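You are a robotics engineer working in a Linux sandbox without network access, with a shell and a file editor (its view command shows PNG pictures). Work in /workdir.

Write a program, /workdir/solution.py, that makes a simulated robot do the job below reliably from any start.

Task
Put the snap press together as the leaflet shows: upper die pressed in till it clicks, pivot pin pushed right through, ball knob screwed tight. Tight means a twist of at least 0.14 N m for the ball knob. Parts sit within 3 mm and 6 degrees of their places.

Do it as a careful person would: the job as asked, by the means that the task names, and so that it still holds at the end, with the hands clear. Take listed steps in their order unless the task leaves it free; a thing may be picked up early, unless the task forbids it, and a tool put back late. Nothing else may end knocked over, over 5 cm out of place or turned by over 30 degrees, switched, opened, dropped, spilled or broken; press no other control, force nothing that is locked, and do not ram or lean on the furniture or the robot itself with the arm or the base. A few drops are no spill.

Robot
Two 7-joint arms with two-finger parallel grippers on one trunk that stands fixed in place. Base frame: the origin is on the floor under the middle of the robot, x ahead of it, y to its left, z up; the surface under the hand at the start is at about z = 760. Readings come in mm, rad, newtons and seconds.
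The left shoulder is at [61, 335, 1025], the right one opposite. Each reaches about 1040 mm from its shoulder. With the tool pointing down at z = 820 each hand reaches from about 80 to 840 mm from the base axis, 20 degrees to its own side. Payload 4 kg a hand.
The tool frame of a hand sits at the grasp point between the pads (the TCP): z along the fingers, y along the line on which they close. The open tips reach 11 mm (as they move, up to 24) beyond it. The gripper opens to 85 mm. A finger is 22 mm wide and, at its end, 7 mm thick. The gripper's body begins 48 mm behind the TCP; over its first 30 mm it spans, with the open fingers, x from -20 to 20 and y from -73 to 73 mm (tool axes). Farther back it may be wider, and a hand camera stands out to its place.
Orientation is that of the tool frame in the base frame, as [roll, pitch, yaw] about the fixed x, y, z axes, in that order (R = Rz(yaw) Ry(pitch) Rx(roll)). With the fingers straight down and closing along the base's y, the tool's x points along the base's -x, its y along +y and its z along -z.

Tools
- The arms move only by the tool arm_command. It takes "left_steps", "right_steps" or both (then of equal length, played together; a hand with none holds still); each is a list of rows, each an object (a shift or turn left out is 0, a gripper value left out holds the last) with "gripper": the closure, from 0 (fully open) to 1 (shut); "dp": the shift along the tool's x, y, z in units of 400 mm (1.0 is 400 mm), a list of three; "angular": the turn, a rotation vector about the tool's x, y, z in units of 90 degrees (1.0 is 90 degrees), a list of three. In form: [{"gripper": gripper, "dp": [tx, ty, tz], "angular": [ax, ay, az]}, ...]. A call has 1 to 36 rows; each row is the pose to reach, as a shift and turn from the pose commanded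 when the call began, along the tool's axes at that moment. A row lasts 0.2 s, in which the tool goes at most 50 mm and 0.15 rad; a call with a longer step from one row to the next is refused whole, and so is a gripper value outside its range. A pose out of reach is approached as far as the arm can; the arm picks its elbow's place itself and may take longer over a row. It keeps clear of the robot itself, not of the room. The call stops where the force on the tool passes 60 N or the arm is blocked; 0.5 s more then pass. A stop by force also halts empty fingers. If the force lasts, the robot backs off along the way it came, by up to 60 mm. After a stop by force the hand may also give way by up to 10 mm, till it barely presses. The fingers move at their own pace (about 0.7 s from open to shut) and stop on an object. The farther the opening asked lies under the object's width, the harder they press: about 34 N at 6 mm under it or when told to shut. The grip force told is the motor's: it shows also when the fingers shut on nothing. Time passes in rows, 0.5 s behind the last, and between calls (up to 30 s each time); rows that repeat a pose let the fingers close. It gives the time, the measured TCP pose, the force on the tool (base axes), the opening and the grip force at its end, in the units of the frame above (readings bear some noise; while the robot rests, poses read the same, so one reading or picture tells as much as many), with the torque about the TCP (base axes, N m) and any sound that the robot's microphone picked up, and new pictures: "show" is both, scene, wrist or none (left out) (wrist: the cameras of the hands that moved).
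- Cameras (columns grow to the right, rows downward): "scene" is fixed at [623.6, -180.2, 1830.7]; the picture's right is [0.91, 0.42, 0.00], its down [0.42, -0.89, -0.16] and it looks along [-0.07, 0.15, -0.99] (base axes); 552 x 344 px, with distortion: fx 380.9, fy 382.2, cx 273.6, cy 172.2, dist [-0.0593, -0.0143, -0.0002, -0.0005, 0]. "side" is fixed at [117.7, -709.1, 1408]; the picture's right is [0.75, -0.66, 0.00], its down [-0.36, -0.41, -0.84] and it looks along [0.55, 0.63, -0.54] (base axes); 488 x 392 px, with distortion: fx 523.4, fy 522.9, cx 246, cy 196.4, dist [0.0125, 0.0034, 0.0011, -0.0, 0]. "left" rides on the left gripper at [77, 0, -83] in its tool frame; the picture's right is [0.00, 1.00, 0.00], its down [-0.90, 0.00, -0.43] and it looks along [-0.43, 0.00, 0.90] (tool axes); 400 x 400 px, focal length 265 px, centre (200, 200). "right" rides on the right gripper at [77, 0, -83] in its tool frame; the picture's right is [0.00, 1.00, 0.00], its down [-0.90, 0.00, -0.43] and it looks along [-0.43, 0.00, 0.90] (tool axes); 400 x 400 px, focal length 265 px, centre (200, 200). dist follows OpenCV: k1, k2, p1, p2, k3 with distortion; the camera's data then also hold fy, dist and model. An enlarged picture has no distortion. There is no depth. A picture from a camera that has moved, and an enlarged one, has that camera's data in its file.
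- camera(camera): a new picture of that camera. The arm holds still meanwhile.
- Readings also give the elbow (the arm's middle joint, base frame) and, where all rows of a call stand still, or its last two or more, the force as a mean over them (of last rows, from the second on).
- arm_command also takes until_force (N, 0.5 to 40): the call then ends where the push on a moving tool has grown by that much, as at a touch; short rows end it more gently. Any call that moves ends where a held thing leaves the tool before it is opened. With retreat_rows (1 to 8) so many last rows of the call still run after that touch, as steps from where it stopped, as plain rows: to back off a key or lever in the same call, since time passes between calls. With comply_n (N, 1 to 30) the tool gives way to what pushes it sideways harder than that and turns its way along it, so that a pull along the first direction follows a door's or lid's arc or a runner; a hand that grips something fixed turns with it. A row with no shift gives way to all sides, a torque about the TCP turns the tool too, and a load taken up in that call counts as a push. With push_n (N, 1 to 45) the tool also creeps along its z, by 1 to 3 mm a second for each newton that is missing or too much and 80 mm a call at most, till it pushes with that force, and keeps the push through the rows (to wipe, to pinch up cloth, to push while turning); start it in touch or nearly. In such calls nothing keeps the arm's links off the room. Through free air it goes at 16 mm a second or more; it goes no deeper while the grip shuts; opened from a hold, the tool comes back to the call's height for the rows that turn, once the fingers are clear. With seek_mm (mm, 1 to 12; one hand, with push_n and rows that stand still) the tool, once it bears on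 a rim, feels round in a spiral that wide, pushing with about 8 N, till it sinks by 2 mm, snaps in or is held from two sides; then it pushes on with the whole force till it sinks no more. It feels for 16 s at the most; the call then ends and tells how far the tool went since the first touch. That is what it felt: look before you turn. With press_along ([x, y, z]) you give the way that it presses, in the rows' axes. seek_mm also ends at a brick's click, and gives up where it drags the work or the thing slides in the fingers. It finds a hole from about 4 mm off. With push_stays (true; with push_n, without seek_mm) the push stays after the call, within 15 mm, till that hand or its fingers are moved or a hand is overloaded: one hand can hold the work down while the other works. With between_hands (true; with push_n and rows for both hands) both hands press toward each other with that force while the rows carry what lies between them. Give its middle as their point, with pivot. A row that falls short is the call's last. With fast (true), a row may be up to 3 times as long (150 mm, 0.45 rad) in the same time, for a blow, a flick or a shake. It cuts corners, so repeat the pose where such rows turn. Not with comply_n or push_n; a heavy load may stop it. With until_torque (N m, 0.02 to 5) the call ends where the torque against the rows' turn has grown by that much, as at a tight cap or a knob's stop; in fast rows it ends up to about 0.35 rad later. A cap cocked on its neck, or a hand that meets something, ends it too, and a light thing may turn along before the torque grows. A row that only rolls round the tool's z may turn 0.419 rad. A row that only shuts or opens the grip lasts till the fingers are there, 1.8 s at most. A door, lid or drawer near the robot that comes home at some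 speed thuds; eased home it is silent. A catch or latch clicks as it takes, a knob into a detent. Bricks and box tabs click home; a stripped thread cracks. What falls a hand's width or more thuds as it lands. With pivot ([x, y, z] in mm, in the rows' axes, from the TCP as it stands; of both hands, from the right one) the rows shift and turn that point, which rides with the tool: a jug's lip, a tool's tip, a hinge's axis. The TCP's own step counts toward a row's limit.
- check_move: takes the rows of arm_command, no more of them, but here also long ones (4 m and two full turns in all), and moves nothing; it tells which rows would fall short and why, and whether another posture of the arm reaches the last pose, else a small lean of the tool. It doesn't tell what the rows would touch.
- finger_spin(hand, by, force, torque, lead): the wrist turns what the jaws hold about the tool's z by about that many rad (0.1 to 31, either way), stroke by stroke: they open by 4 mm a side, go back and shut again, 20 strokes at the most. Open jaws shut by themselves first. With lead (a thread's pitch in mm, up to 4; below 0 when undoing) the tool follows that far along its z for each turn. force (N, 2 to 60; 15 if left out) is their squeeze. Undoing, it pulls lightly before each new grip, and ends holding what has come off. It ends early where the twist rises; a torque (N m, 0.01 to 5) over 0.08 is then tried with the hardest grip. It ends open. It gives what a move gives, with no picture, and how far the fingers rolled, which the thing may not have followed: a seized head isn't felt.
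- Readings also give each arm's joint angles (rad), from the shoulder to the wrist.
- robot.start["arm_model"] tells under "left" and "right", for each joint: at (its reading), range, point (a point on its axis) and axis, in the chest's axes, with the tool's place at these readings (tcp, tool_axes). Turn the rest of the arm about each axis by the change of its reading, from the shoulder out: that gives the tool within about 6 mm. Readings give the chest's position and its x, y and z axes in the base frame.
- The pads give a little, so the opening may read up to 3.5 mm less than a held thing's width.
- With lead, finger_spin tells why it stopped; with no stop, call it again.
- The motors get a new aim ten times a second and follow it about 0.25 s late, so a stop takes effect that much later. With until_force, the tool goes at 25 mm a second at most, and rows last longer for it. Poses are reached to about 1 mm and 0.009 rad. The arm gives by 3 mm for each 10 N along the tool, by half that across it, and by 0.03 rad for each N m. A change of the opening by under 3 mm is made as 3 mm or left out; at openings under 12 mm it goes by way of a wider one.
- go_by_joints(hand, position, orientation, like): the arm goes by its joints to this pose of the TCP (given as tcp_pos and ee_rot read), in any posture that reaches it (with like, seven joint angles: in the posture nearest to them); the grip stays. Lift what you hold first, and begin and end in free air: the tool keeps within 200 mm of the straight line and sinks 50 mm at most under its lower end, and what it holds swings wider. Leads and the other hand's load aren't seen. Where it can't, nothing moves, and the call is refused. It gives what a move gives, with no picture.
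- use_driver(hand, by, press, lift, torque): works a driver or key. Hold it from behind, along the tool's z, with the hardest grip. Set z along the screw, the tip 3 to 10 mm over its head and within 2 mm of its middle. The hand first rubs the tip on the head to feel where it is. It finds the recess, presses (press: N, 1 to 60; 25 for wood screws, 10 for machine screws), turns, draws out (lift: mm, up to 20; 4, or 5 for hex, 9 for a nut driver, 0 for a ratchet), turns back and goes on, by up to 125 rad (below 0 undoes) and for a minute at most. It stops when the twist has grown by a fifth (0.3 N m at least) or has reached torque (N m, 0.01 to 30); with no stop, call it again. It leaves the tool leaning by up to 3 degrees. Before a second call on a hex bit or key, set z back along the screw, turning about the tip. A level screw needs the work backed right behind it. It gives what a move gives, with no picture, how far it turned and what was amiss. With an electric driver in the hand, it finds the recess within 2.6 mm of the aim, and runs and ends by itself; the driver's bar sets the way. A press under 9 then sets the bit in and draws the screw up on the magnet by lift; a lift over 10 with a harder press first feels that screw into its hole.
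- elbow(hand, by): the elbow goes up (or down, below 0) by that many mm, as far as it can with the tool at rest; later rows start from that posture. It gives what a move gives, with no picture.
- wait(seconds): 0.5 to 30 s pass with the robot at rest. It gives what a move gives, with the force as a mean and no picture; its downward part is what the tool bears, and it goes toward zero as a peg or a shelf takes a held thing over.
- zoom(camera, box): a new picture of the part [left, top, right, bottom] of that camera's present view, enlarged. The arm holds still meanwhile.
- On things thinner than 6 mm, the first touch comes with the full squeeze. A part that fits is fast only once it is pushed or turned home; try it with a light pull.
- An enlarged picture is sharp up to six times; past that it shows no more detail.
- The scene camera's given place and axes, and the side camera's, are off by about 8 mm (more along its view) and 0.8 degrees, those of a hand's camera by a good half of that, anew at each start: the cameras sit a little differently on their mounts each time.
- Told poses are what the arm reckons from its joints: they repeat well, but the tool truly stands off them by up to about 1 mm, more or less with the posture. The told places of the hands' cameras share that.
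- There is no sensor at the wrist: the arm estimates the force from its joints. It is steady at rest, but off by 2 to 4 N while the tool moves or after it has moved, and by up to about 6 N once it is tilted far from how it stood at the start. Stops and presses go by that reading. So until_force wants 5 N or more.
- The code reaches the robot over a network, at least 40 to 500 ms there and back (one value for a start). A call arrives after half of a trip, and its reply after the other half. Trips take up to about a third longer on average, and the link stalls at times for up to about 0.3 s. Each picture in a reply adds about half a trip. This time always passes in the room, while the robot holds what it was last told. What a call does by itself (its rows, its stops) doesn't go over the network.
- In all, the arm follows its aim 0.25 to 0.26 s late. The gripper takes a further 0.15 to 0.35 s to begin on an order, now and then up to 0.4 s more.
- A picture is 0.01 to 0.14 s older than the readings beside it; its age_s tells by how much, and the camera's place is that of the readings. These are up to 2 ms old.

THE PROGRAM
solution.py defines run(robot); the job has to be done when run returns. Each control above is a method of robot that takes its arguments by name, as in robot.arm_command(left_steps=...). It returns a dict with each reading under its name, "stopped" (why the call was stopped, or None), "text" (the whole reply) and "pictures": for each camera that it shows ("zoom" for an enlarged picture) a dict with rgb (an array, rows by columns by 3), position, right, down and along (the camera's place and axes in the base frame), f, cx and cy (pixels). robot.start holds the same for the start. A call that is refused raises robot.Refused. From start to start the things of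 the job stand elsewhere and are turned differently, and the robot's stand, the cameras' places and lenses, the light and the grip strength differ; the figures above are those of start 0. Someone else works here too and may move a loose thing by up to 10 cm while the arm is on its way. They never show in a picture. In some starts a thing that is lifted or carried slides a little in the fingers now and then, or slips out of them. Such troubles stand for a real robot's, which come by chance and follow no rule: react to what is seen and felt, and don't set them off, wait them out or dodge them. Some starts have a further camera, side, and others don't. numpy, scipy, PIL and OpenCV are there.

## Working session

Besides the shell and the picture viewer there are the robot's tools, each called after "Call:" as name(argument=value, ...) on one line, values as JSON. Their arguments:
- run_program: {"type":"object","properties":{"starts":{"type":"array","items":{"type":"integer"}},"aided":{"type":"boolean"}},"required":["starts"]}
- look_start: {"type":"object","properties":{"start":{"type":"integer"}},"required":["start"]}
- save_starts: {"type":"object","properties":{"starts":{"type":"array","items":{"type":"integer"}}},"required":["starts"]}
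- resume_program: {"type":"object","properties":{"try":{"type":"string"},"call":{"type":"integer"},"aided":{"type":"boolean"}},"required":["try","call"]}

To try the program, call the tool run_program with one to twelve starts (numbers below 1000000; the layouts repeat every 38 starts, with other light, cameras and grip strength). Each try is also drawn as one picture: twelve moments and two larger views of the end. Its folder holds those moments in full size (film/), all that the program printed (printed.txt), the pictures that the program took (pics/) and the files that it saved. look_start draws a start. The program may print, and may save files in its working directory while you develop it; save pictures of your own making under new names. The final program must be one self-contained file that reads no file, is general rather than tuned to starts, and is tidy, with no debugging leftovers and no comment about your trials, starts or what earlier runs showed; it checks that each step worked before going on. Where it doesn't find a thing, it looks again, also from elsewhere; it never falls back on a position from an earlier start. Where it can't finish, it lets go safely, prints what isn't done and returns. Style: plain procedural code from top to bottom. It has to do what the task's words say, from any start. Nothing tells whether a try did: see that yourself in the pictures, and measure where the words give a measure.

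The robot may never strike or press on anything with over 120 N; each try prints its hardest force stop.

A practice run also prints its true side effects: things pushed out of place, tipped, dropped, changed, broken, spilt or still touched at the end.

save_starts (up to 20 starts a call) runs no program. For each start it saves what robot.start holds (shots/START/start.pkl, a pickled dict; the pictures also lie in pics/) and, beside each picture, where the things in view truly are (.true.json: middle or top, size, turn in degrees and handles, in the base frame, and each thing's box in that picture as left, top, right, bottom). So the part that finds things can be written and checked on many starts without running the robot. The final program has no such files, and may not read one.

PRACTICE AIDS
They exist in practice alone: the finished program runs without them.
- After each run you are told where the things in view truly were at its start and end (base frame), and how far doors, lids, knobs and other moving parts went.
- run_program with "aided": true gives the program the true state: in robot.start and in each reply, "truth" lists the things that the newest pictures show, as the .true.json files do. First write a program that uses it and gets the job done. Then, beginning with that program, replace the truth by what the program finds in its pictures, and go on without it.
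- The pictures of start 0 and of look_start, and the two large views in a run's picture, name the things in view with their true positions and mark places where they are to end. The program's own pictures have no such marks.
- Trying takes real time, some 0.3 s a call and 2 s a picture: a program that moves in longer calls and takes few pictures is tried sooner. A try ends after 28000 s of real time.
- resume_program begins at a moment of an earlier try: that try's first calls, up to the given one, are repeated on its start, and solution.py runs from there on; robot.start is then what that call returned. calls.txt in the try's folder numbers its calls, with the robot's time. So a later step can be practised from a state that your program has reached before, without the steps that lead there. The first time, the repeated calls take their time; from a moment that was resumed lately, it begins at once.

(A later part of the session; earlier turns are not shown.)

```bash
cd /workdir/dev; cat p4_plan.py
```

```text
# ---------------------------------------------------------------- grips and plans

SPARE = 8.5                # how much wider than a part the jaws are opened
BACK = shift(z=-55)        # from a grip to where the hand comes from and goes to
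RAM_HEAD = 33.0            # the width of the ram's head
HANDOVER = 6.0             # cost of passing a part to the other hand
RELAY = 16.0               # cost of laying a part down and taking it anew
SNAP = 36.0                # N that an arm should have for the upper die
UNGUARDED = 8.0            # cost of turning the knob with no finger on the pin


def slanted(slope, low, width):
    """The tool pose that has the z axis between its pads, with their lowest corner at low."""
    rise = 11 * np.cos(np.radians(slope)) + 6.5 * np.sin(np.radians(slope))
    return shift(z=low + rise) @ turn("y", 90 + slope) @ turn("z", 180) @ shift(z=6.5 - tip(width))


def grips(width, zone, slopes, low, base=LEVEL, sides=(0,), cost=0.0):
    """Ways to hold a part where it has this width. Two hands can hold different zones at once."""
    return [{"pose": base @ turn("z", side) @ slanted(slope, low, width) @ turn("z", flip), "width": width, "zone": zone,
             "cost": cost + 0.2 * rank} for rank, slope in enumerate(slopes) for side in sides for flip in (0, 180)]


def pinches(width, zone, z, slopes, depth=4.5):
    """Makeshift grips for a part that lies awkwardly: the fingertips reach only depth past its axis, at z."""
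    bases = [shift(z=z) @ turn("y", slope) @ shift(x=depth - 6.5) for slope in slopes]
    return [grip for base in bases for grip in grips(width, zone, (0,), -11, base, cost=6)]


def endways(low, high):
    """Makeshift grips on both ends, for a part that has rolled against something."""
    return grips(high - low, "ends", (0,), -11, shift(z=(low + high) / 2) @ turn("x", 90) @ shift(x=-1), cost=7)


GRIPS = {
    "lower die": grips(23.8, "body", (28, 36, 20, 44, 0, 60, 90), 16.5) + grips(9.4, "shank", (0,), -10, cost=1)
    + pinches(23.8, "body", 23, (-90, -55, -20, 15)) + endways(0, 31),
    "spring": grips(31.2, "top", (90, 70, 50, 30), 13) + grips(31.2, "top", (0,), 5, cost=1) + endways(0, 32),
    "ram": grips(15.8, "shank", (30, 20, 10, 0), 45) + grips(RAM_HEAD, "head", (90, 60, 30, 0), 80.5, sides=(0, 30, 60), cost=1)
    + grips(RAM_HEAD, "head", (60, 30), 85, cost=6) + pinches(15.8, "end", 18, (-90, -60, -30, 0, 30)),
    "upper die": grips(22, "body", (8, 15, 0), -9) + grips(8, "stem", (90, 80), 17)
    + grips(22, "body", (0, 15), 2, cost=6) + pinches(22, "body", 7, range(-90, 91, 30)) + endways(0, 24.5),
    "lever": [grip for x, cost in ((-95, 0), (-46, 1)) for grip in
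              grips(11.6, x, (90, 70, 50), -4, shift(x=x), (0, 180), cost)
              + [grip for roll in (90, -90) for grip in grips(21.5, x, (90, 70), -3.5, shift(x=x) @ turn("x", roll), (0, 180), 1)]],
    "pin": grips(17.9, "head", (0, 30, 60, 90), 1.5) + grips(7.7, "shaft", (0,), -40, cost=1)
    + pinches(17.9, "head", 6, range(-60, 61, 30)) + pinches(7.7, "shaft", -29, range(-90, 31, 30), 3.5) + endways(-38, 12),
    "knob": [grip for slope in (90, 75, 60, 45, 30) for grip in grips(35.6, slope, (slope,), 8.5, cost=(90 - slope) / 90)]
    + [grip for slope in range(-90, 91, 20) for grip in pinches(35.6, slope, 19, (slope,), 7)] + endways(0, 36.8),
}
# Deep grips for turning the knob, which would creep off the fingertips when they slip.
WRENCHES = [{**grip, "cost": (90 - slope) / 90} for slope in (90, 75, 60, 45, 30) for grip in pinches(35.6, slope, 19, (slope,), 13)]
# No grip: the upper die stands loose on the edges of level fingers, with the hand's camera above them.
LEDGE = {"pose": slanted(0, -22, 8) @ shift(z=5), "width": 8, "cost": 0}
TURNS = {name: np.array([turn("z", angle) for angle in range(0, 360, {"lever": 360, "ram": 90, "lower die": 4}.get(name, 15))])
         for name in SEATS}

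# For each part: the way it goes in, in the frame's axes, and how far before its seat it is held
# to be measured, is just clear of the rim, is surely past the rim, and is let go.
WAYS = {"lower die": ((0, 0, -1), 20, 17, 10.5, 0), "spring": ((0, 0, -1), 10, 6.5, 0.5, 0), "ram": ((0, 0, -1), 86, 49, 41, 37),
        "upper die": ((0, 0, 1), 15, 11.5, 4.5, 1.5), "lever": ((0, 0, -1), 31, 28, 11, 0), "pin": ((0, 1, 0), 44, 40, 32, 0),
        "knob": ((0, 0, -1), 18, 14.5, 8.5, 7.5)}
LIFTS = {"lower die": 19, "ram": 25, "lever": 20, "knob": 18}
# How far from its place a part may be measured and still count as put in.
LIMITS = {"lower die": 3, "spring": 3.3, "ram": 5, "upper die": 4, "lever": 1.5, "pin": 20, "knob": 11}


def before_seat(name, distance):
    """The part's pose so far before its seat."""
    seat = fitted["lever"] @ inv(SEATS["lever"]) @ SEATS[name] if name == "knob" and "lever" in fitted else SEATS[name]
    return things["frame"] @ shift(*-np.multiply(WAYS[name][0], distance)) @ seat


def over_seat(name, pose):
    """Whether the part stands in the press, at its seat or somewhat above or below it."""
    return norm((pose - before_seat(name, 0))[:3, 3] * (1, 1, 0.5)) < 30


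def lift_of(name, pose):
    """How far the part has to rise to be free of what it stands in."""
    if over_seat(name, pose) and WAYS[name][0][2] < 0:
        return max(12, (before_seat(name, WAYS[name][1]) - pose)[2, 3])
    return LIFTS.get(name, 12)


def jaw_states(name, grip, at_seat=False):
    """The tool's balls with open jaws, with shut ones, and with the part between them."""
    shut = hand_balls(grip["width"])
    return hand_balls(parted(name, grip["width"], at_seat)), shut, np.r_[shut, part_balls(name, inv(grip["pose"]))]


def parted(name, width, at_seat):
    """The opening that lets a part go. At its seat the ram drops, and its head has to pass between the fingers."""
    return (RAM_HEAD if name == "ram" and at_seat else width) + SPARE


def present_grip(hand):
    return {"pose": inv(held[hand][1]), "width": held[hand][2], "cost": 0}


def rated(hand, grip, steps, obstacles, push=0, other_angles=None):
    """The paths in steps, given as (poses, balls), as plans: (cost, poses, first posture)."""
    paths = np.stack([poses for poses, _ in steps], 1)
    others = robot_balls(hand, arms[OTHER[hand]]["parked"] if other_angles is None else other_angles)
    costs, angles = rate_paths(hand, paths, [balls for _, balls in steps], obstacles, 0.5, others, push)
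    return list(zip(costs + grip["cost"], paths, angles))


def easiest(plans):
    return min(plans, key=lambda plan: plan[0])


def plan_pick(hand, name, pose, grip):
    """In along the fingers to the grip (the third pose), up out of its holder, and on upward or backward."""
    wide, shut, loaded = jaw_states(name, grip)
    at = np.tile(pose @ TURNS[name] @ grip["pose"], (2, 1, 1))
    lifted, upward = raised(at, lift_of(name, pose)), (np.arange(len(at)) < len(at) / 2)[:, None, None]
    steps = [(at @ BACK, wide), (at @ shift(z=-25), wide), (at, np.r_[wide, shut]), (lifted, shut)]
    steps += [(np.where(upward, raised(lifted, way), lifted @ shift(z=-way)), loaded) for way in (20, 40, 60)]
    return easiest(rated(hand, grip, steps, scene([name])))


def plan_seat(hand, name, grip):
    """In along the fingers to where the part is measured (the third pose), on to its seat, and back along the fingers."""
    wide, shut, loaded = jaw_states(name, grip, at_seat=True)
    _, wait, clear, _, end = WAYS[name]
    ready, entering, seated = (before_seat(name, distance) @ TURNS[name] @ grip["pose"] for distance in (wait, (clear + end) / 2, end))
    steps = [(ready @ BACK, loaded), (ready @ shift(z=-25), shut), (ready, shut), (entering, shut),
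             (seated, np.r_[wide, shut]), (seated @ BACK, wide)]
    cost, path, angles = easiest(rated(hand, grip, steps, scene([name]), push=SNAP * (name == "upper die")))
    return (np.inf if name == "ram" and grip["width"] > 20 else cost), path, angles


def plan_ledge():
    """With level fingers from beside the press (the first pose) in under the ram, and up; as (cost, path, posture, hand).

    The other hand must be able to stand the upper die on them there.
    """
    name, balls, plans = "upper die", hand_balls(LEDGE["width"]), []
    under, seated = (before_seat(name, distance) @ TURNS["lower die"] @ LEDGE["pose"] for distance in (7.5, 0))
    for hand, (up, aside, back) in itertools.product(HANDS, ((0, 0, 80), (25, 0, 70), (10, 65, 45), (10, -65, 45))):
        steps = [(poses, balls) for poses in (under @ shift(up, aside, -back), under @ shift(z=-40), under, seated)]
        cost, path, angles = easiest(rated(hand, LEDGE, steps, scene([name]), push=SNAP))
        if np.isfinite(cost):
            cost += min(plan_perch(hand, angles, OTHER[hand], name, grip)[0] for grip in GRIPS[name])
        plans.append((cost, path, angles, hand))
    return easiest(plans)


def plan_perch(low, low_angles, hand, name, grip):
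    """Down with the part to over the low hand's level fingers (the third pose), onto them, and back along the fingers."""
    if hand == low:
        return np.inf, None, None
    wide, _, loaded = jaw_states(name, grip)
    at = forward(arms[low], low_angles)[0][0] @ inv(LEDGE["pose"]) @ TURNS[name] @ grip["pose"]
    steps = [(raised(at, height), loaded) for height in (60, 45, 30)] + [(at, wide), (at @ BACK, wide)]
    return easiest(rated(hand, grip, steps, scene([name]), other_angles=low_angles))


def plan_lift(hand, grip):
    """In along the fingers to the head of the seated ram (the second pose), and a little up with it."""
    wide, shut, _ = jaw_states("ram", grip)
    at = before_seat("ram", 0) @ TURNS["ram"] @ grip["pose"]
    steps = [(at @ BACK, wide), (at, np.r_[wide, shut]), (raised(at, 8), shut)]
    return easiest(rated(hand, grip, steps, scene(["ram"]), other_angles=posture(OTHER[hand])))


def plan_strokes(hand, grip, other_angles):
    """In along the fingers to the knob on its stud (the second pose), and a quarter turn round with it.

    Jaws that shut across the lever are best: they bring it back to the middle at each stroke.
    """
    wide = jaw_states("knob", grip)[0]
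    arc = [shift(*before_seat("knob", 3)[:3, 3]) @ TURNS["knob"] @ turn("z", -angle) @ grip["pose"] for angle in (0, 30, 60, 90)]
    plans = rated(hand, grip, [(poses, wide) for poses in (arc[0] @ BACK, *arc)], scene(["knob"]), other_angles=other_angles)
    return easiest((cost + 1.5 * abs(path[1, :3, 1] @ things["frame"][:3, 0]), path, angles) for cost, path, angles in plans)


def plan_touch(hand, spots, others, push=0):
    """Down along a spot's z with shut fingertips till they are at the spot (the second pose)."""
    tips = [shift(x=(11 * np.sin(np.radians(slope)) - 6.5 * np.cos(np.radians(slope))) * (slope < 90))
            @ slanted(slope, 0, 0) @ turn("z", flip) for slope in (90, 70, 50, 35, 20, 3) for flip in (0, 180)]
    tips = np.array([turn("z", side) @ pose for pose in tips for side in range(0, 360, 15)])
    paths = np.concatenate([np.stack([spot @ shift(z=40) @ tips, spot @ tips], 1) for spot in spots])
    costs, angles = rate_paths(hand, paths, [hand_balls(0)] * 2, scene(), 1.5, others, push)
    return easiest(zip(costs, paths, angles))


def plan_poke(hand, out):
    """Shut fingertips to just before the head of the pin, which stands out so far."""
    return plan_touch(hand, [before_seat("pin", out + 3) @ shift(z=12)], robot_balls(hand, arms[OTHER[hand]]["parked"]))


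def plan_turning():
    """The easiest way to turn the knob, as (cost, path, posture, hand, grip, guard).

    The guard is a plan for the other hand to keep the loose pin from working out, or None if it can't get there.
    """
    plans = []
    for hand in HANDS:
        other, poke = OTHER[hand], plan_poke(OTHER[hand], 0)
        choices = [(UNGUARDED, None, arms[other]["parked"])]
        if np.isfinite(poke[0]):
            choices.append((poke[0] / 2, poke, exact_postures(other, poke[1][1], poke[2])[0]))
        for (extra, guard, other_angles), grip in itertools.product(choices, WRENCHES):
            cost, path, angles = plan_strokes(hand, grip, other_angles)
            plans.append((cost + extra, path, angles, hand, grip, guard))
    return easiest(plans)


def free_spots(count):
    """Random points on the table, among the places where the things stood."""
    return chance.dirichlet(np.full(len(link["places"]), 0.4), count) @ link["places"]


def plan_rest(hand, onward=None):
    """Down to a free spot with the held part lying as it can rest (the second pose), and back along the fingers.

    Given the onward costs, the spot is one where the part is easily taken again.
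    """
    name, carried, _ = held[hand]
    grip = present_grip(hand)
    wide, _, loaded = jaw_states(name, grip)
    tilts = [rest[0] @ twirl for rest in LOOKS[name][1] for twirl in TURNS[name][::max(1, len(TURNS[name]) // 12)]]
    rests = np.array([laid(name, tilt, 0.5) @ grip["pose"] for tilt in tilts])
    drops = np.maximum(0, TABLE + 3 - (placed(rests, wide[:, :3])[..., 2] - wide[:, 3]).min(1))
    rests = [raised(rest, drop) for rest, drop in zip(rests, drops) if drop < drops.min() + 5]
    at = np.array([shift(*spot) @ turn("z", chance.uniform(0, 360)) @ rests[chance.integers(len(rests))] for spot in free_spots(2000)])
    lifted = {other: raised(pose, 100) for other, pose in scene().items()}
    gaps = room_gap(placed(raised(at, 100), loaded[:, :3]), loaded[:, 3], lifted)
    at = at[gaps >= min(25, np.quantile(gaps, 0.97))]
    plans = rated(hand, grip, [(raised(at, 50), loaded), (at, wide), (at @ BACK, wide)], scene())
    best = easiest(plans)
    if onward:
        plans = [(cost + min([plan[0] for plan in plan_fetch(name, path[1] @ carried, onward, np.inf)] + [99]), path, angles)
                 for cost, path, angles in sorted(plans, key=lambda plan: plan[0])[:10] if cost < best[0] + 3]
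    return easiest(plans or [best])


def onward_costs(name, plan_end):
    """For each hand and grip, what it costs to get the part from there to where plan_end takes it."""
    costs = {hand: np.array([plan_end(hand, name, grip)[0] for grip in GRIPS[name]]) for hand in HANDS}
    passing = np.array([[HANDOVER + a["cost"] if a["zone"] != b["zone"] else np.inf for b in GRIPS[name]] for a in GRIPS[name]])
    for hand in HANDS * 2:
        costs[hand] = np.minimum(costs[hand], (passing + costs[OTHER[hand]]).min(1))
    return costs


def plan_fetch(name, pose, onward, relay):
    """The ways to pick the part up, best first, as (cost, hand, grip, path, posture); relay is the cost by way of the table."""
    plans = []
    for hand in HANDS:
        for grip, rest in zip(GRIPS[name], np.minimum(onward[hand], relay)):
            if np.isfinite(rest):
                cost, path, angles = plan_pick(hand, name, pose, grip)
                plans.append((cost + rest, hand, grip, path, angles))
    return sorted((plan for plan in plans if np.isfinite(plan[0])), key=lambda plan: plan[0])


def plan_takes(name, giving, width, onward, budget):
    """Grips, as (cost, grip, pose), in which the other hand can take the part from this one."""
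    def swept(pose, wide):
        return np.vstack([np.c_[placed(pose @ shift(z=-back), balls[:, :3]), balls[:, 3]]
                          for balls, back in ((hand_balls(wide), 0), (hand_balls(wide + SPARE), 0), (hand_balls(wide + SPARE), 20))])

    giver, takes = swept(giving, width), []
    for grip, cost in zip(GRIPS[name], onward):
        if cost + HANDOVER < budget:
            poses, taker = TURNS[name] @ grip["pose"], swept(LEVEL, grip["width"])
            gaps = ball_gap(placed(poses, taker[:, :3]), taker[:, 3], giver, 8)
            takes += [(cost + (8 - gap) / 4, grip, pose) for gap, pose in zip(gaps, poses) if gap > 0.8]
    return sorted(takes, key=lambda take: take[0])


def plan_meeting(hand, onward, budget):
    """Where the hands can meet low over the table, if that leads on for less than the budget.

    Gives the giver's pose and posture, and the taker's grip, its pose in the part's axes and its posture; or None.
    """
    name, carried, width = held[hand]
    other, giving = OTHER[hand], inv(carried)
    takes = plan_takes(name, giving, width, onward[other], budget)
    if not takes:
        return None
    count = 5000
    parts = np.tile(LEVEL, (count, 1, 1))
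    parts[:, :3, :3] = Rotation.from_quat(chance.normal(0, 1, (count, 4))).as_matrix()
    parts[:, :3, 3] = np.c_[free_spots(count), TABLE + 40 + 240 * chance.random(count) ** 2]
    parts = parts @ shift(*-middle_of(name, LEVEL))
    picks = (chance.random(count) ** 2 * len(takes)).astype(int)
    gives, grabs = parts @ giving, parts @ np.array([takes[k][2] for k in picks])
    good = np.flatnonzero((gives[:, 2, 2] < 0.3) & (grabs[:, 2, 2] < 0.3))
    give_cost, give_angles = rate_paths(hand, np.stack([gives, gives @ BACK], 1)[good], [tool_balls(hand)] * 2, scene(), 18,
                                        robot_balls(hand, arms[other]["parked"]))
    grab_paths = np.stack([grabs @ BACK, grabs], 1)[good]
    cost = give_cost + rate_paths(other, grab_paths, [hand_balls(40)] * 2, scene(), 18, robot_balls(other, arms[hand]["parked"]))[0]
    cost += [takes[k][0] for k in picks[good]] + (parts[good, 2, 3] - TABLE) / 60
    for k in np.argsort(cost)[:30]:
        angles, strain = best_postures(other, grab_paths[k:k + 1], scene(), robot_balls(other, give_angles[k]))
        if np.isfinite(cost[k] + strain[0]):
            return gives[good[k]], give_angles[k], *takes[picks[good[k]]][1:], angles[0]
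    return None
```

```bash
cd /workdir/dev; sed -n 1,330p p5_job.py
```

```text
# ---------------------------------------------------------------- handling the parts

PITCH = 1.25               # of the knob's thread
TIGHT = 0.2                # N m; the knob needs 0.14, and the reading is rough
SPIRAL = np.array([shift(*turn("z", 137.5 * k)[:3, 0] * k ** 0.5 * 0.65) for k in range(7)])


def go(hand, pose, angles):
    if not travel(hand, pose, angles):
        raise Setback(f"the {hand} arm found no way")


def close_on(hand, name, width):
    """Shut the jaws; they must come to rest at the part's width."""
    if abs(set_jaws(hand, 0) - width) > 3.5:
        set_jaws(hand, width + SPARE)
        settle(hand, tool(hand) @ BACK)
        raise Setback(f"the fingers missed the {name}")


def reach_in(hand, name, goal):
    """Bring the open fingers along their own line round the part."""
    settle(hand, goal @ shift(z=-32), 0.5)
    if ease(hand, goal, 4, 10) > 2.5:
        settle(hand, tool(hand) @ BACK)
        raise Setback(f"the fingers met something on their way to the {name}")
    settle(hand, goal, 0.5)


def let_go(hand, at_seat=False):
    """Open the jaws, centre them on the part and draw back; from under the press's guide, somewhat lower."""
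    name, _, width = held.pop(hand)
    grasp = raised(tool(hand), -4 if at_seat and name == "upper die" else 0)
    set_jaws(hand, parted(name, width, at_seat))
    settle(hand, grasp, 1)
    settle(hand, grasp @ BACK)


def press(hand, way, newtons, move=LEVEL, **options):
    return follow(hand, [move] * 8, push_n=float(newtons), press_along=list(np.array(way, float) @ tool(hand)[:3, :3]), **options)


def hold_down(hand, spots, newtons, others):
    """Press straight down on one of the spots with shut fingertips, and stay so; gives whether the hand could do that."""
    cost, path, angles = plan_touch(hand, spots, others, push=-newtons)
    if np.isinf(cost):
        return False
    set_jaws(hand, 0)
    go(hand, path[0], angles)
    for push in newtons * np.array([1, 0.88, 0.76, 0.6]):
        settle(hand, path[1], 0.5)
        unloaded = force(hand)
        if not press(hand, (0, 0, -1), push, push_stays=True)["stopped"]:
            sideways = (force(hand) - unloaded) * (1, 1, 0)
            if not press(hand, (0, 0, -1), push, shift(*sideways / 3 @ tool(hand)[:3, :3]), push_stays=True)["stopped"]:
                return True
    settle(hand, path[0])
    return False


def put_down(hand, onward=None):
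    """Lay the held part on a free spot of the table."""
    park(OTHER[hand])
    cost, path, angles = plan_rest(hand, onward)
    if np.isinf(cost):
        raise Setback(f"there is no place to lay the {held[hand][0]} down")
    go(hand, path[0], angles)
    ease(hand, raised(path[1], -1), 4)
    name, carried, _ = held[hand]
    things[name] = tool(hand) @ carried
    let_go(hand)


def steady_rest(hand):
    """A lever that lies askew between its rest's posts may be wedged there: hold the rest down with this hand."""
    if "rest" not in things:
        return False
    lever = inv(things["rest"]) @ things["lever"]
    if not (5 < lowest("lever", lever) < 12 and 2.5 < abs(heading(lever)) < 177.5):
        return False
    others = robot_balls(hand)
    others = np.r_[others, part_balls("lever", things["lever"])]
    spots = [things["rest"] @ shift(*spot) for spot in grid((-64, -36, 0, 36, 64), (-26, 26), 11)]
    return hold_down(hand, spots, 10, np.r_[others, others + (0, 0, LIFTS["lever"], 0)])


def fetch(name, onward, relay):
    """Pick the part up in a grip that leads on into the press."""
    for _, hand, grip, path, angles in plan_fetch(name, things[name], onward, relay)[:4]:
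        park(OTHER[hand])
        set_jaws(hand, grip["width"] + SPARE)
        if travel(hand, path[0], angles):
            break
    else:
        raise Setback(f"no hand can take the {name} where it is")
    pose = last_look(hand, name)
    path = pose @ inv(things[name]) @ path
    reach_in(hand, name, path[2])
    steadied = name == "lever" and steady_rest(OTHER[hand])
    close_on(hand, name, grip["width"])
    del things[name]
    held[hand] = name, inv(path[2]) @ pose, grip["width"]
    glide(hand, path[3], 4)
    if steadied:
        settle(OTHER[hand], raised(tool(OTHER[hand]), LIFTS[name]) @ BACK)
        park(OTHER[hand])
    glide(hand, path[-1], 8)


def see_held(hand, loose=False):
    """Measure the held part with both hands' cameras as they stand; gives its pose as the other hand reckons it."""
    name, carried, _ = held[hand]
    views = [shoot(camera, corners(name, tool(hand) @ carried), 15) for camera in (hand, OTHER[hand])]
    if not measure_held(hand, views, loose):
        raise Setback(f"the {name} doesn't show in the hand as it should")
    return as_told(views[1], tool(hand) @ held[hand][1])


def hand_over(hand, give, give_angles, grip, take, take_angles):
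    """Pass the held part to the other hand."""
    other, name = OTHER[hand], held[hand][0]
    go(hand, give, give_angles)
    set_jaws(other, grip["width"] + SPARE)
    go(other, tool(hand) @ held[hand][1] @ take @ BACK, take_angles)
    reach_in(other, name, see_held(hand) @ take)
    close_on(other, name, grip["width"])
    held[other] = name, inv(take), grip["width"]
    let_go(hand)


def bring(name, plan_end=plan_seat):
    """Get the part to just before its seat, by way of the other hand or the table if need be; gives the hand that has it."""
    onward = onward_costs(name, plan_end)
    relay = min(costs.min() for costs in onward.values()) + RELAY
    for _ in range(6):
        if not held:
            fetch(name, onward, relay)
        hand = next(iter(held))
        park(OTHER[hand])
        cost, path, angles = plan_end(hand, name, present_grip(hand))
        if meeting := plan_meeting(hand, onward, min(cost, relay)):
            hand_over(hand, *meeting)
        elif cost < relay:
            go(hand, path[0], angles)
            settle(hand, path[2])
            return hand
        else:
            put_down(hand, onward)
            locate(name)
            relay += 3 * RELAY
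    raise Setback(f"the hands can't bring the {name} to the press")


def line_up(hand, name):
    """Measure the held part against the press with both hands' cameras; gives whether that worked."""
    points = np.r_[corners(name, tool(hand) @ held[hand][1]), corners(name, before_seat(name, WAYS[name][2]))]
    fork = placed(things["frame"], grid((60, 115), (-20, 20), (190, 255)))
    views = []
    for target in (points, fork if name == "lever" else points):
        views += filter(None, [look(target, 22, views, **CLOSE_UP, hands=[OTHER[hand]])])
    park(OTHER[hand])
    views = [shoot(hand, points, 22)] + views
    shown = measure_held(hand, views)
    if name == "ram" and borne_out("spring", {**scene(), name: tool(hand) @ held[hand][1]}, views)[0] < 0.35 - link["doubt"] / 6:
        raise Setback("the spring doesn't show under the ram")
    return shown


def aim(hand, distance, offset=LEVEL):
    """The tool's pose that has the held part so far before its seat, and off by an offset in the seat's axes."""
    name, carried, _ = held[hand]
    seat = before_seat(name, distance)
    angle = heading(inv(seat) @ tool(hand) @ carried)
    if name in ("ram", "lever"):
        angle = 360 / len(TURNS[name]) * round(angle * len(TURNS[name]) / 360)
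    return seat @ offset @ turn("z", angle) @ inv(carried)


def standing_out(hand):
    """How far before its seat the held part is."""
    name, carried, _ = held[hand]
    return (inv(before_seat(name, 0)) @ tool(hand) @ carried)[2, 3] * (-1 if name == "upper die" else 1)


def come_near(hand, name, offset=LEVEL):
    """Bring the held part to just before the rim of its seat; gives whether nothing was in the way."""
    _, wait, clear, _, _ = WAYS[name]
    settle(hand, aim(hand, wait, offset), 0.4)
    return ease(hand, aim(hand, clear, offset), 3) < 2


def feel_in(hand, name, offset=LEVEL):
    """Ease the held part into its seat, trying in a spiral if it meets the rim; gives whether it got there."""
    _, _, clear, inside, end = WAYS[name]
    for around in offset @ SPIRAL if come_near(hand, name, offset) else ():
        settle(hand, aim(hand, clear, around), 0.25)
        if ease(hand, aim(hand, inside, around), 1) < 1.8:
            return ease(hand, aim(hand, end - 0.7, around), 2) < 2.5
    return False


def seat_ram(hand, name):
    """Set the ram's end on its close-fitting hole, let the hand feel its way in, and see that the ram went along."""
    _, _, clear, inside, end = WAYS[name]
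    for angle in (0, 1.5, -1.5) if come_near(hand, name) else ():
        settle(hand, aim(hand, clear, turn("z", angle)), 0.4)
        if ease(hand, aim(hand, inside, turn("z", angle)), 1) > 1.5:
            press(hand, (0, 0, -1), 8, seek_mm=3)
        if standing_out(hand) < inside + 1.5:
            ease(hand, raised(tool(hand), end - standing_out(hand)), 1)
            measure_held(hand, [shoot(hand, corners(name, before_seat(name, end)), 22)])
            return standing_out(hand) < inside + 2
    return False


def heel_caught(hand):
    """Whether the hand's camera shows the lever's heel left behind on a cheek. This one view is too rough to aim by."""
    grasp, frame, expected = held[hand], things["frame"], standing_out(hand)
    if not measure_held(hand, [shoot(hand, corners("lever", before_seat("lever", expected)), 22)]) or standing_out(hand) > expected + 8:
        return True
    held[hand], things["frame"] = grasp, frame
    return False


def seat_lever(hand, name):
    """Lower the lever into the fork, clear of the back stop, then slide it back against the stop."""
    _, _, clear, inside, _ = WAYS[name]
    ahead = shift(x=-5.5)
    if not come_near(hand, name, ahead):
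        return False
    settle(hand, aim(hand, clear, ahead), 0.25)
    if ease(hand, aim(hand, inside, ahead), 1.5) > 2.5 or heel_caught(hand) or ease(hand, aim(hand, -0.7, ahead), 1.5) > 4:
        return False
    settle(hand, aim(hand, 0.4, ahead), 0.4)
    behind = aim(hand, 0.4, shift(x=2))
    for _ in range(3):
        glide(hand, behind, 0.7, until_force=6)
        if short_of(hand, behind) < 3:
            break
    return True


def frame_tipped(hand):
    """Whether this hand's camera shows the frame leaning away from the pin."""
    name, carried, _ = held[hand]
    view = shoot(hand, corners(name, before_seat(name, 0)), 35)
    angles = np.arange(-0.6, 7, 0.3)
    leaning = [things["frame"] @ shift(y=47) @ turn("x", -angle) @ shift(y=-47) for angle in angles]
    shares = np.array([support("frame", {"frame": pose, name: tool(hand) @ carried}, view)[0] for pose in leaning])
    return shares[angles > 1.3].max() > shares[angles < 1.3].max() + 0.05


def push_pin(hand, name):
    """Push the pin into the fork in stages, as the frame may give way if it misses a hole; gives whether it is through all three."""
    if not come_near(hand, name):
        return False
    settle(hand, aim(hand, WAYS[name][2]), 0.25)
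    for distance in (WAYS[name][3], 22, 9):
        if ease(hand, aim(hand, distance), 1.5) > 2 or frame_tipped(hand):
            return False
    ease(hand, aim(hand, -0.5), 1.5)
    return not frame_tipped(hand)


def hold_ram(hand):
    return hold_down(hand, [things["frame"] @ shift(z=FORK_FLOOR + 3)], 40, robot_balls(hand))


def press_die(hand):
    """Press the upper die up harder and harder till it clicks or gives way in the fingers; gives whether it clicked."""
    for newtons in (12, 17, 22, 26, 30, 35):
        if "snap" in link["heard"] or standing_out(hand) < -2.5 or press(hand, UP, newtons)["stopped"]:
            break
    press(hand, UP, 2)
    clicked = "snap" in link["heard"] and "pop" not in link["heard"]
    link["stiff"] += not clicked
    return clicked


def snap_in(hand, name):
    """Hold the ram down with the other hand, and press the upper die into it."""
    if not hold_ram(OTHER[hand]):
        return False
    link["heard"] = ""
    clicked = feel_in(hand, name) and press_die(hand)
    settle(OTHER[hand], raised(tool(OTHER[hand]), 45))
    if not clicked and link["stiff"] > 1:
        raise Setback("the upper die doesn't click")
    return clicked


def perch_die(low, pose, angles):
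    """Stand the upper die on the low hand's level fingers, at this pose beside the press."""
    name = "upper die"
    top = bring(name, functools.partial(plan_perch, low, exact_postures(low, pose, angles)[0]))
    set_jaws(low, LEDGE["width"])
    go(low, pose, angles)
    settle(low, pose, 0.5)
    seen, perch = see_held(top), tool(low) @ inv(LEDGE["pose"])
    goal = perch @ turn("z", heading(inv(perch) @ seen)) @ inv(seen) @ tool(top)
    settle(top, raised(goal, 5), 0.5)
    ease(top, goal, 1, 6)
    let_go(top)
    held[low] = name, inv(LEDGE["pose"]), LEDGE["width"]


def slip_under_ram(low):
    """Lift the ram a little with the other hand, bring the perched die under it, and lower it onto the die's stem."""
    top = OTHER[low]
    see_held(low, loose=True)
    cost, path, angles = easiest(plan_lift(top, grip) for grip in GRIPS["ram"] if grip["zone"] == "head")
    if np.isinf(cost):
        raise Setback("no hand can lift the ram")
    set_jaws(top, RAM_HEAD + SPARE)
    go(top, path[0], angles)
    grasp = shift(*(last_look(top, "ram") - scene()["ram"])[:2, 3]) @ path[1]
    reach_in(top, "ram", grasp)
    close_on(top, "ram", RAM_HEAD)
    ease(top, raised(grasp, 8), 1, 12)
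    settle(low, aim(low, 7.5) @ shift(z=-40), 0.5)
    ease(low, aim(low, 7.5), 3)
    on_stem = False
    for around in SPIRAL if measure_held(low, [shoot(low, corners("upper die", before_seat("upper die", 0)), 30)], loose=True) else ():
        settle(low, aim(low, 4.5, around), 0.3)
        if on_stem := ease(top, grasp, 1) < 2:
            break
        ease(top, raised(grasp, 8), 1, 12)
    set_jaws(top, RAM_HEAD + SPARE)
```

```bash
cd /workdir/dev; sed -n 331,600p p5_job.py; cat dbg.py
```

```text
    settle(top, tool(top) @ BACK)
    return on_stem


def snap_from_below():
    """Push the upper die in from beneath, for a snap that is stiffer than the pads' hold; gives the hand, or None if none gets there."""
    cost, path, angles, low = plan_ledge()
    if np.isinf(cost):
        return None
    name, top, clicked = "upper die", OTHER[low], False
    perch_die(low, path[0], angles)
    try:
        if slip_under_ram(low) and hold_ram(top):
            link["heard"] = ""
            ease(low, aim(low, WAYS[name][4]), 1)
            clicked = press_die(low) or press_die(low)
            settle(top, raised(tool(top), 45))
            settle(low, aim(low, 6), 1)
    finally:
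        pose = tool(low) @ held.pop(low)[1]
        if not clicked:
            things[name] = pose
        set_jaws(low, 30)
        settle(low, tool(low) @ BACK)
    if not clicked:
        raise Setback("the upper die doesn't click")
    return low


def off_place(name, pose):
    """How far, in mm, the ends of a part's axis are from their places; the lever may swing sideways in its fork."""
    ends = corners(name, LEVEL) * ((1, 0, 0) if name == "lever" else UP)
    errors = placed(inv(before_seat(name, 0)) @ pose, ends) - ends
    return norm(errors * ((1, 0, 0.3) if name == "lever" else 1), axis=1).max()


def check(name, hand=None):
    """Measure where a part sits in the press, beginning with this hand's camera; gives how far along its axis it stands out."""
    expected = scene()[name]
    views = [shoot(hand, corners(name, expected), 25)] if hand else []
    for count, enough in ((2, 0.72), (4, 0.6)):
        for _ in range(count - len(views)):
            views += filter(None, [look(corners(name, expected), 25, views, **CLOSE_UP)])
        pose = measure(name, expected, expected, FORKED if name == "lever" else SEATED, views) if views else None
        if pose is not None and off_place(name, pose) < LIMITS[name] and borne_out(name, {**scene(), name: pose}, views)[0] > enough:
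            fitted[name] = inv(things["frame"]) @ pose
            return (inv(before_seat(name, 0)) @ pose)[2, 3]
    del fitted[name]
    things[name] = expected if pose is None else pose
    raise Setback(f"the {name} isn't in its place")


def set_in(hand, name):
    """Line the held part up with its seat, set it in and let go."""
    step = {"ram": seat_ram, "upper die": snap_in, "lever": seat_lever, "pin": push_pin}.get(name, feel_in)
    for _ in range(3):
        if line_up(hand, name) and step(hand, name):
            return let_go(hand, at_seat=True)
        settle(hand, aim(hand, WAYS[name][1]))
    raise Setback(f"the {name} didn't go in")


def fit_part(name):
    """Bring the part to the press and set it in; gives the hand that did it."""
    hand = bring(name)
    try:
        set_in(hand, name)
    except Setback:
        if hand in held:
            ease(hand, aim(hand, WAYS[name][1]), 3)
            raise
        things.pop(name, None)
        for side in HANDS:
            back_off(side)
    return hand


def put_in(name):
    """Find a part, put it into the press and see that it sits."""
    stiff = name == "upper die" and link["stiff"] > 1
    for hand in [hand for hand in held if held[hand][0] != name or stiff]:
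        put_down(hand)
    if not held:
        locate(name)
        if off_place(name, things[name]) < LIMITS[name]:
            fitted[name] = inv(things["frame"]) @ things.pop(name)
            check(name)
            return
    hand = stiff and snap_from_below() or fit_part(name)
    fitted[name] = inv(things["frame"]) @ before_seat(name, WAYS[name][4] * (name == "knob"))
    if check(name, hand) > 1.5 and name == "pin":
        push_pin_home()


def poke_pin(hand, path, angles, depth):
    """Bring shut fingertips before the pin's head, and go on along the pin by this depth."""
    park(OTHER[hand])
    set_jaws(hand, 0)
    go(hand, path[0], angles)
    settle(hand, path[1], 0.5)
    ease(hand, shift(*things["frame"][:3, 1] * depth) @ path[1], 1)


def push_pin_home():
    """See that the pin is right through; push on its head with a fingertip if it isn't."""
    for allowed in (1.2, 1.6, 2, 2.4):
        if (out := check("pin")) < allowed:
            return
        cost, path, angles, hand = easiest((*plan_poke(hand, out), hand) for hand in HANDS)
        if np.isfinite(cost):
            poke_pin(hand, path, angles, out + 4.5)
            settle(hand, path[0])
            fitted["pin"] = SEATS["pin"]
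    raise Setback("the pin isn't right through")


def stroke(hand, start, grip, degrees, squeeze):
    """Swing the open jaws back to start, shut them on the knob, turn it and open them; gives the twist that it bore at the end."""
    def arc(first, last):
        return [inv(tool(hand)) @ start @ inv(grip["pose"]) @ turn("z", -angle) @ shift(z=-angle / 150) @ grip["pose"]
                for angle in np.linspace(first, last, 2 + int(abs(last - first) / 7.6))[1:]]

    if follow(hand, arc(heading(start @ inv(tool(hand))), 0))["stopped"]:
        raise Setback("the fingers met something beside the knob")
    settle(hand, start, 0.7)
    reply = call("arm_command", **{hand + "_steps": [jaws(grip["width"] - squeeze)] * 2 + [row(change) for change in arc(0, degrees)]})
    loaded, width = torque(hand), opening(hand)
    set_jaws(hand, grip["width"] + SPARE)
    if reply["stopped"] or abs(width - grip["width"]) > 3.5:
        raise Setback("the fingers lost the knob")
    borne, along = loaded - torque(hand), tool(hand)[:3, 2]
    return min(borne[2], borne @ along / along[2])


def centre_knob():
    """Bring the lever to the middle of its fork by the knob, with a finger of the other hand before the pin's head.

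    Gives the hand, its pose with open jaws round the knob, the grip, and the other hand's plan.
    """
    cost, path, angles, hand, grip, guard = plan_turning()
    if np.isinf(cost):
        raise Setback("no hand can turn the knob")
    if guard:
        poke_pin(OTHER[hand], *guard[1:], 2.3)
    else:
        park(OTHER[hand])
    set_jaws(hand, grip["width"] + SPARE)
    go(hand, path[0], angles)
    start = shift(*last_look(hand, "knob")[:2, 3] - before_seat("knob", 3)[:2, 3]) @ path[1]
    reach_in(hand, "knob", start)
    close_on(hand, "knob", grip["width"])
    start = shift(*-things["frame"][:3, 1] * fitted["knob"][1, 3]) @ start
    settle(hand, start, 0.4)
    set_jaws(hand, grip["width"] + SPARE)
    fitted["lever"], fitted["knob"][:2, 3] = SEATS["lever"], SEATS["knob"][:2, 3]
    return hand, start, grip, guard


def leave_knob(hand, guard):
    """Draw both hands away; gives how far the knob stands above its seat."""
    settle(hand, tool(hand) @ BACK)
    if guard:
        settle(OTHER[hand], guard[1][0])
    return check("knob", hand)


def screw_knob(squeeze):
    """Screw the knob down, in long strokes while it stands high, till the fingers slip on it; gives whether it is tight."""
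    quarters = int((fitted["knob"][2, 3] - SEATS["knob"][2, 3] - 1.2) / PITCH * 4)
    hand, start, grip, guard = centre_knob()
    firm = []
    for count in range(max(quarters, 0) + 45):
        fitted["knob"][2, 3] = SEATS["knob"][2, 3] + max(quarters - count, 0) * PITCH / 4
        degrees = 25 if any(firm[-1:]) else 90 if count < quarters else 35
        firm.append(stroke(hand, start, grip, degrees, squeeze) > TIGHT)
        if tight := firm[-1] and any(firm[-3:-1]):
            break
    return leave_knob(hand, guard) < 2.5 and tight


def tighten():
    """Screw the knob tight, with a harder squeeze if the fingers slip too soon."""
    push_pin_home()
    if not any(screw_knob(squeeze) for squeeze in (4.5, 6, 9)):
        raise Setback("the knob isn't tight")


def straighten():
    """See that the tightening has neither left the lever askew in its fork nor worked the pin out."""
    for allowed in (1.6, 2.2, 2.8, 3.4):
        if abs(fitted["knob"][1, 3]) < allowed:
            return push_pin_home()
        hand, _, _, guard = centre_knob()
        leave_knob(hand, guard)
    raise Setback("the lever stands askew")


def back_off(hand):
    """Draw the hand away if it stands close to anything."""
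    balls, poses = tool_balls(hand), np.array([tool(hand), tool(hand) @ BACK, raised(tool(hand), 55)])
    here, behind, _ = room_gap(placed(poses, balls[:, :3]), balls[:, 3], scene())
    if here < 12:
        ease(hand, poses[1 if behind > here else 2], 5, 12)


def frame_stands():
    """Measure the frame anew from two sides; gives whether it is about where it was."""
    views, pose = [], things["frame"]
    for _ in range(2):
        views += filter(None, [look(corners("frame", pose)[::5], 30, views, (300, 380), (35, 50, 65))])
        if not views:
            return False
        pose = refined("frame", pose, views, scene(fitted), STANDING / 2)
    if borne_out("frame", {**scene(), "frame": pose}, views)[0] < 0.55:
        return False
    things["frame"] = pose
    return True


def recover(step):
    """After a setback, get the hands clear and see whether the things, the frame and its newest part still stand as they did."""
    for hand in HANDS:
        back_off(hand)
    whole = clear_overview()
    survey_all(whole, but=step)
    if not frame_stands():
        find_frame(whole)
        frame_stands()
    if step in things and over_seat(step, things[step]):
        locate(step)
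    if fitted and not (step in things and over_seat(step, things[step])):
        check(list(fitted)[-1])


def steps_left(done):
    """What is still to do; what was done to the knob counts only while it is in its place."""
    if "knob" not in fitted:
        done -= {"tightening", "straightening"}
    return [step for step in ("bearings", *SEATS, "tightening", "straightening") if step not in done and step not in fitted]


def run(robot):
    wake(robot)
    done, setbacks, shaken = set(), [], False
    while (left := steps_left(done)) and setbacks.count(step := left[0]) < 9:
        link["doubt"] = 0.3 * setbacks.count(step)
        try:
            if shaken:
                shaken = False
                recover(step)
            elif step in SEATS:
                put_in(step)
            else:
                {"bearings": get_bearings, "tightening": tighten, "straightening": straighten}[step]()
                done.add(step)
        except (Setback, robot.Refused) as trouble:
            print(f"{step}: {trouble}")
            setbacks.append(step)
            shaken = step != "bearings"
    for hand in HANDS:
        try:
            if hand in held:
                put_down(hand)
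            park(hand)
        except (Setback, robot.Refused) as trouble:
            print(trouble)
    print(f"Not done: {', '.join(left)}." if left else "The press is put together.")


# ---- development harness
import pickle, time, base64
np.set_printoptions(precision=2, suppress=True, linewidth=200)
NAMES = {"snap press frame": "frame", "lower die": "lower die", "return spring": "spring", "square ram": "ram", "press lever": "lever",
         "pivot pin": "pin", "upper die": "upper die", "ball knob": "knob", "die rack": "rack", "pin cradle": "cradle", "lever rest": "rest"}
TRUTH, T0, N, DEPTH, SHOT = {}, time.time(), [0], [0], [0]
LOG = open("log.txt", "w")
def say(*a): _print("[%d %ds]" % (N[0], time.time() - T0) + " " * DEPTH[0], *a, flush=True, file=LOG)
_print = print
def print(*a): say("PRINT", *a); _print(*a, flush=True)
def wrap(name, after=None, before=None, nest=False):
    f = globals()[name]
    def g(*a, **k):
        memo = before(*a, **k) if before else None
        DEPTH[0] += nest
        try: r = f(*a, **k)
        finally: DEPTH[0] -= nest
        if after: after(r, memo, *a, **k)
        return r
    globals()[name] = g
def rel(P): 
    Q = inv(things["frame"]) @ P; return "%s r%s" % (Q[:3, 3], np.degrees(rotation_of(Q)).round(1))
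def dev(name, P):
    Q = inv(before_seat(name, 0)) @ P; z = before_seat(name, 0)[:3, :3].T @ P[:3, 2]
    return "d%s tilt%s yaw %.1f" % (Q[:3, 3], np.degrees(z[:2]).round(1), heading(Q))
def picture(tag, views, poses, names):
    ims = []
    for view in views:
        k = 600 / max(view["rgb"].shape[:2]); im = cv2.resize((255 * (view["rgb"] / 255.) ** 0.75).astype(np.uint8), None, fx=k, fy=k, interpolation=cv2.INTER_CUBIC)
        for name in names:
            if name not in poses: continue
            P, W = outline(name, poses, view)
            if len(P) == 0: continue
            s, nr, sz = across(view, P, W); ok = edge_gaps(view, s, nr)[0] < 1 + 0.4 / sz
            for p, o in zip((s + 0.5) * k - 0.5, ok): cv2.circle(im, (int(round(p[0])), int(round(p[1]))), 1, (0, 255, 255) if o else (255, 0, 255), -1)
        ims.append(cv2.copyMakeBorder(im, 0, 600 - im.shape[0], 0, 0, cv2.BORDER_CONSTANT))
    SHOT[0] += 1; f = "v%02d_%s" % (SHOT[0], tag.replace(" ", ""))
    cv2.imwrite(f + ".jpg", np.hstack(ims)[..., ::-1])
    pickle.dump(dict(views=[{k: v for k, v in w.items() if k not in ("edges", "colours", "top")} for w in views], poses=poses, eyes=dict(eyes), things=dict(things), fitted=dict(fitted),
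                     tools={h: tool(h) for h in HANDS}, held=dict(held), truth=dict(TRUTH)), open(f + ".pkl", "wb"))
    return f
class Spy:
    def __init__(s, robot): s.r = robot; s.start = robot.start; s.Refused = robot.Refused
    def __getattr__(s, control):
        def f(**k):
            try: r = getattr(s.r, control)(**k)
            except s.r.Refused as e:
                say("REFUSED", control, str(e)[:150]); raise
            N[0] += 1; link["t"] = r.get("time_s", 0)
            for th in r.get("truth") or []: TRUTH[NAMES.get(th["name"], th["name"])] = th
            if r["stopped"] and "as much as was asked" not in r["stopped"]: say("STOPPED", control, r["stopped"][:150])
            for h, (nm, car, w) in held.items():
                if h + "_tcp_pos" in r:
                    T = shift(*r[h + "_tcp_pos"]); T[:3, :3] = Rotation.from_euler("xyz", r[h + "_ee_rot"]).as_matrix(); P = T @ car
                    lost = r[h + "_opening"] < max(w - 5, 3)
                    if control == "go_by_joints" or lost:
                        say("  LOST" if lost else "  carry", control[:2], h[0], nm, middle_of(nm, P)[:2].round(), "h%d" % (placed(P, corners(nm, LEVEL))[:, 2].min() - TABLE), "tilt %d" % degrees_between(P[:3, 2], UP), "t%.1f" % link["t"], "o%.1f" % r[h + "_opening"], (r["stopped"] or "")[:60])
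            for l in r["text"].split("\n"):
                if l.startswith("heard") or "out of reach" in l: say("TEXT", l[:150])
            return r
        return f
def truth(name):
    t = TRUTH.get(name); return "" if not t else "truth %s y%s t%s" % (t["centre"], t["yaw"], t["tilt"])
def _state(name): pickle.dump(dict(things=things, fitted=fitted, held=held, eyes=eyes, arms=arms, places=link["places"], first=link["first view"], scene={k: v for k, v in link["pictures"]["scene"].items() if k != "rgb"}), open("state_%d.pkl" % N[0], "wb")); say("=====", name)
def _ease(r, m, hand, goal, step, limit=8):
    if link.get("verbose") or r > 1.5: say("ease", hand[0], "went %.1f short %.2f" % (m - r, r), "F", things["frame"][:3, :3].T @ force(hand))
def _measure(r, m, name, expected, axes, spread, views):
    poses = {**scene(), name: expected if r is None else r}
    f = picture("m_" + name, views, poses, ["frame", name] + ["lever"] * (name in ("knob", "pin")))
    say(f, "None" if r is None else "moved %s %s" % ((inv(axes) @ r @ inv(expected) @ axes)[:3, 3], np.degrees(rotation_of(inv(axes) @ r @ inv(expected) @ axes)).round(1)),
        "sup", np.array([support(name, poses, v)[0] for v in views]), np.array([support("frame", poses, v)[0] for v in views]), "frame moved", (inv(m) @ things["frame"])[:2, 3].round(1),
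        ("lever %s %s" % (dev("lever", poses["lever"]), np.array([support("lever", poses, v)[0] for v in views]))) if name in ("knob", "pin") and "lever" in fitted else "")
def _recognise(r, m, name, views, middle, reach, known, guesses=()):
    if views[-1]["camera"] != "scene" and name != "frame" and (len(views) > 1 or r[1] < 0.5):
        f = picture("r_" + name, views, {**known, **({name: r[0]} if r[1] else {})}, [name])
        say(f, None if not r[1] else "%s z%s sup %.2f" % (middle_of(name, r[0]).round(1), r[0][:3, 2], r[1]), truth(name))
def _survey(r, m, view, names):
    say(picture("survey", [view], scene(), list(scene())), " ".join("%s%s" % (n[:3], middle_of(n, things[n]).round().astype(int)) if n in things else n + ":NONE" for n in names))
def _plan(r, m, name, pose, onward, relay):
    if r and np.isfinite(relay): c, h, g, p, q = r[0]; say("plan", h, g["zone"], "slope %d" % np.degrees(np.arcsin(-p[2][2, 2])), "cost %.1f" % c, len(r))
wrap("put_in", before=_state, nest=True)
wrap("ease", _ease, lambda hand, goal, *a, **k: short_of(hand, goal))
wrap("measure", _measure, lambda *a: things["frame"])
wrap("recognise", _recognise)
wrap("recognise_fallen", _recognise)
wrap("survey_all", lambda r, m, view, but=None: _survey(r, m, view, list(scene())))
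wrap("plan_fetch", _plan)
wrap("calibrate", lambda r, m, views: say("calibrated", r[:3, 3], "%.1f" % heading(r), np.array([support("frame", {"frame": r}, v)[0] for v in views]), truth("frame"), views[0]["camera"], np.r_[eyes[views[0]["camera"]][:3, 3], np.degrees(rotation_of(eyes[views[0]["camera"]]))]))
wrap("close_on", lambda r, m, hand, name, width: name in fitted or say("grip", hand, name, m, "->", opening(hand), force(hand)), lambda hand, *a: opening(hand))
wrap("check", lambda r, m, name, *a, **k: say("check", name, "%.2f" % r, dev(name, things["frame"] @ fitted[name]), truth(name)))
wrap("press", lambda r, m, hand, way, n, *a, **k: say("press", hand[0], n, "z %.1f" % (tool(hand)[2, 3] - (aim(hand, 0)[2, 3] if hand in held else 0)), np.array([force(h)[2] for h in HANDS])))
wrap("tighten", before=lambda: _state("tighten"), nest=True)
wrap("straighten", before=lambda: _state("straighten"), nest=True)
wrap("recover", before=lambda s: _state("recover"), nest=True)
wrap("put_down", before=lambda hand, *a: say("put_down", hand))
wrap("hand_over", before=lambda hand, give, *a: say("hand_over", hand, give[:3, 3].round()))
wrap("frame_tipped", lambda r, m, hand: r and say("frame_tipped", standing_out(hand)))
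wrap("seat_lever", lambda r, m, hand, name: say("seat_lever", r, dev(name, tool(hand) @ held[hand][1])))
wrap("seat_ram", lambda r, m, hand, name: say("seat_ram", r, dev(name, tool(hand) @ held[hand][1])))
wrap("centre_knob", lambda r, m: say("centre_knob", r[0], r[2]["zone"], "guard", r[3] and "%.1f" % r[3][0], force(OTHER[r[0]])))
wrap("last_look", lambda r, m, hand, name: say("last_look", hand, name, (r - scene()[name])[:3, 3]))
wrap("stroke", lambda r, m, hand, start, grip, degrees, squeeze: say("stroke %d/%.1f twist %.2f" % (degrees, squeeze, r), link["heard"][-20:]) if r > 0.1 or link.get("verbose") else None)
wrap("hold_down", lambda r, m, hand, spots, n, o: say("hold_down", hand, n, r, force(hand), "slope %d" % np.degrees(np.arcsin(-tool(hand)[2, 2]))))
wrap("novelties", lambda r, m, view: say("novelties", [p[:2].round() for p in r]))
def _examine(r, m, name, guess): say("examine", name, middle_of(name, guess).round(), r)
wrap("examine", _examine)
wrap("travel", lambda r, m, hand, *a: r or say("travel failed", hand))
_run = run
def run(robot):
    robot = Spy(robot)
    if "STATE" in globals():
        S = pickle.loads(base64.b64decode(STATE)); N[0] = CALL
        def wake(robot):
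            link.update(robot.start, robot=robot, heard="", doubt=0, stiff=0, places=S["places"][:, :2], pictures={"scene": S["scene"]}); link["verbose"] = 1; link["first view"] = S.get("first")
            for k in ("things", "fitted", "held", "eyes", "arms"): globals()[k].update(S[k])
            call("wait", seconds=0.5)
        globals().update(wake=wake, get_bearings=lambda: None)
    _run(robot)
def _swivel(hand): return "elbow z %.0f q %s" % (link[hand + "_elbow"][2] - TABLE, posture(hand))
wrap("plan_ledge", lambda r, m: say("plan_ledge %.1f" % r[0], r[3], r[2]))
wrap("perch_die", lambda r, m, low, *a: (say("perched", _swivel(low)), _state("perched")))
wrap("slip_under_ram", lambda r, m, low: (say("slip_under_ram", r, dev("upper die", tool(low) @ held[low][1]), _swivel(low)), _state("under")))
wrap("heel_caught", lambda r, m, hand: say("heel_caught", r, "%.1f -> %.1f" % (m, standing_out(hand))), lambda hand: standing_out(hand))
```

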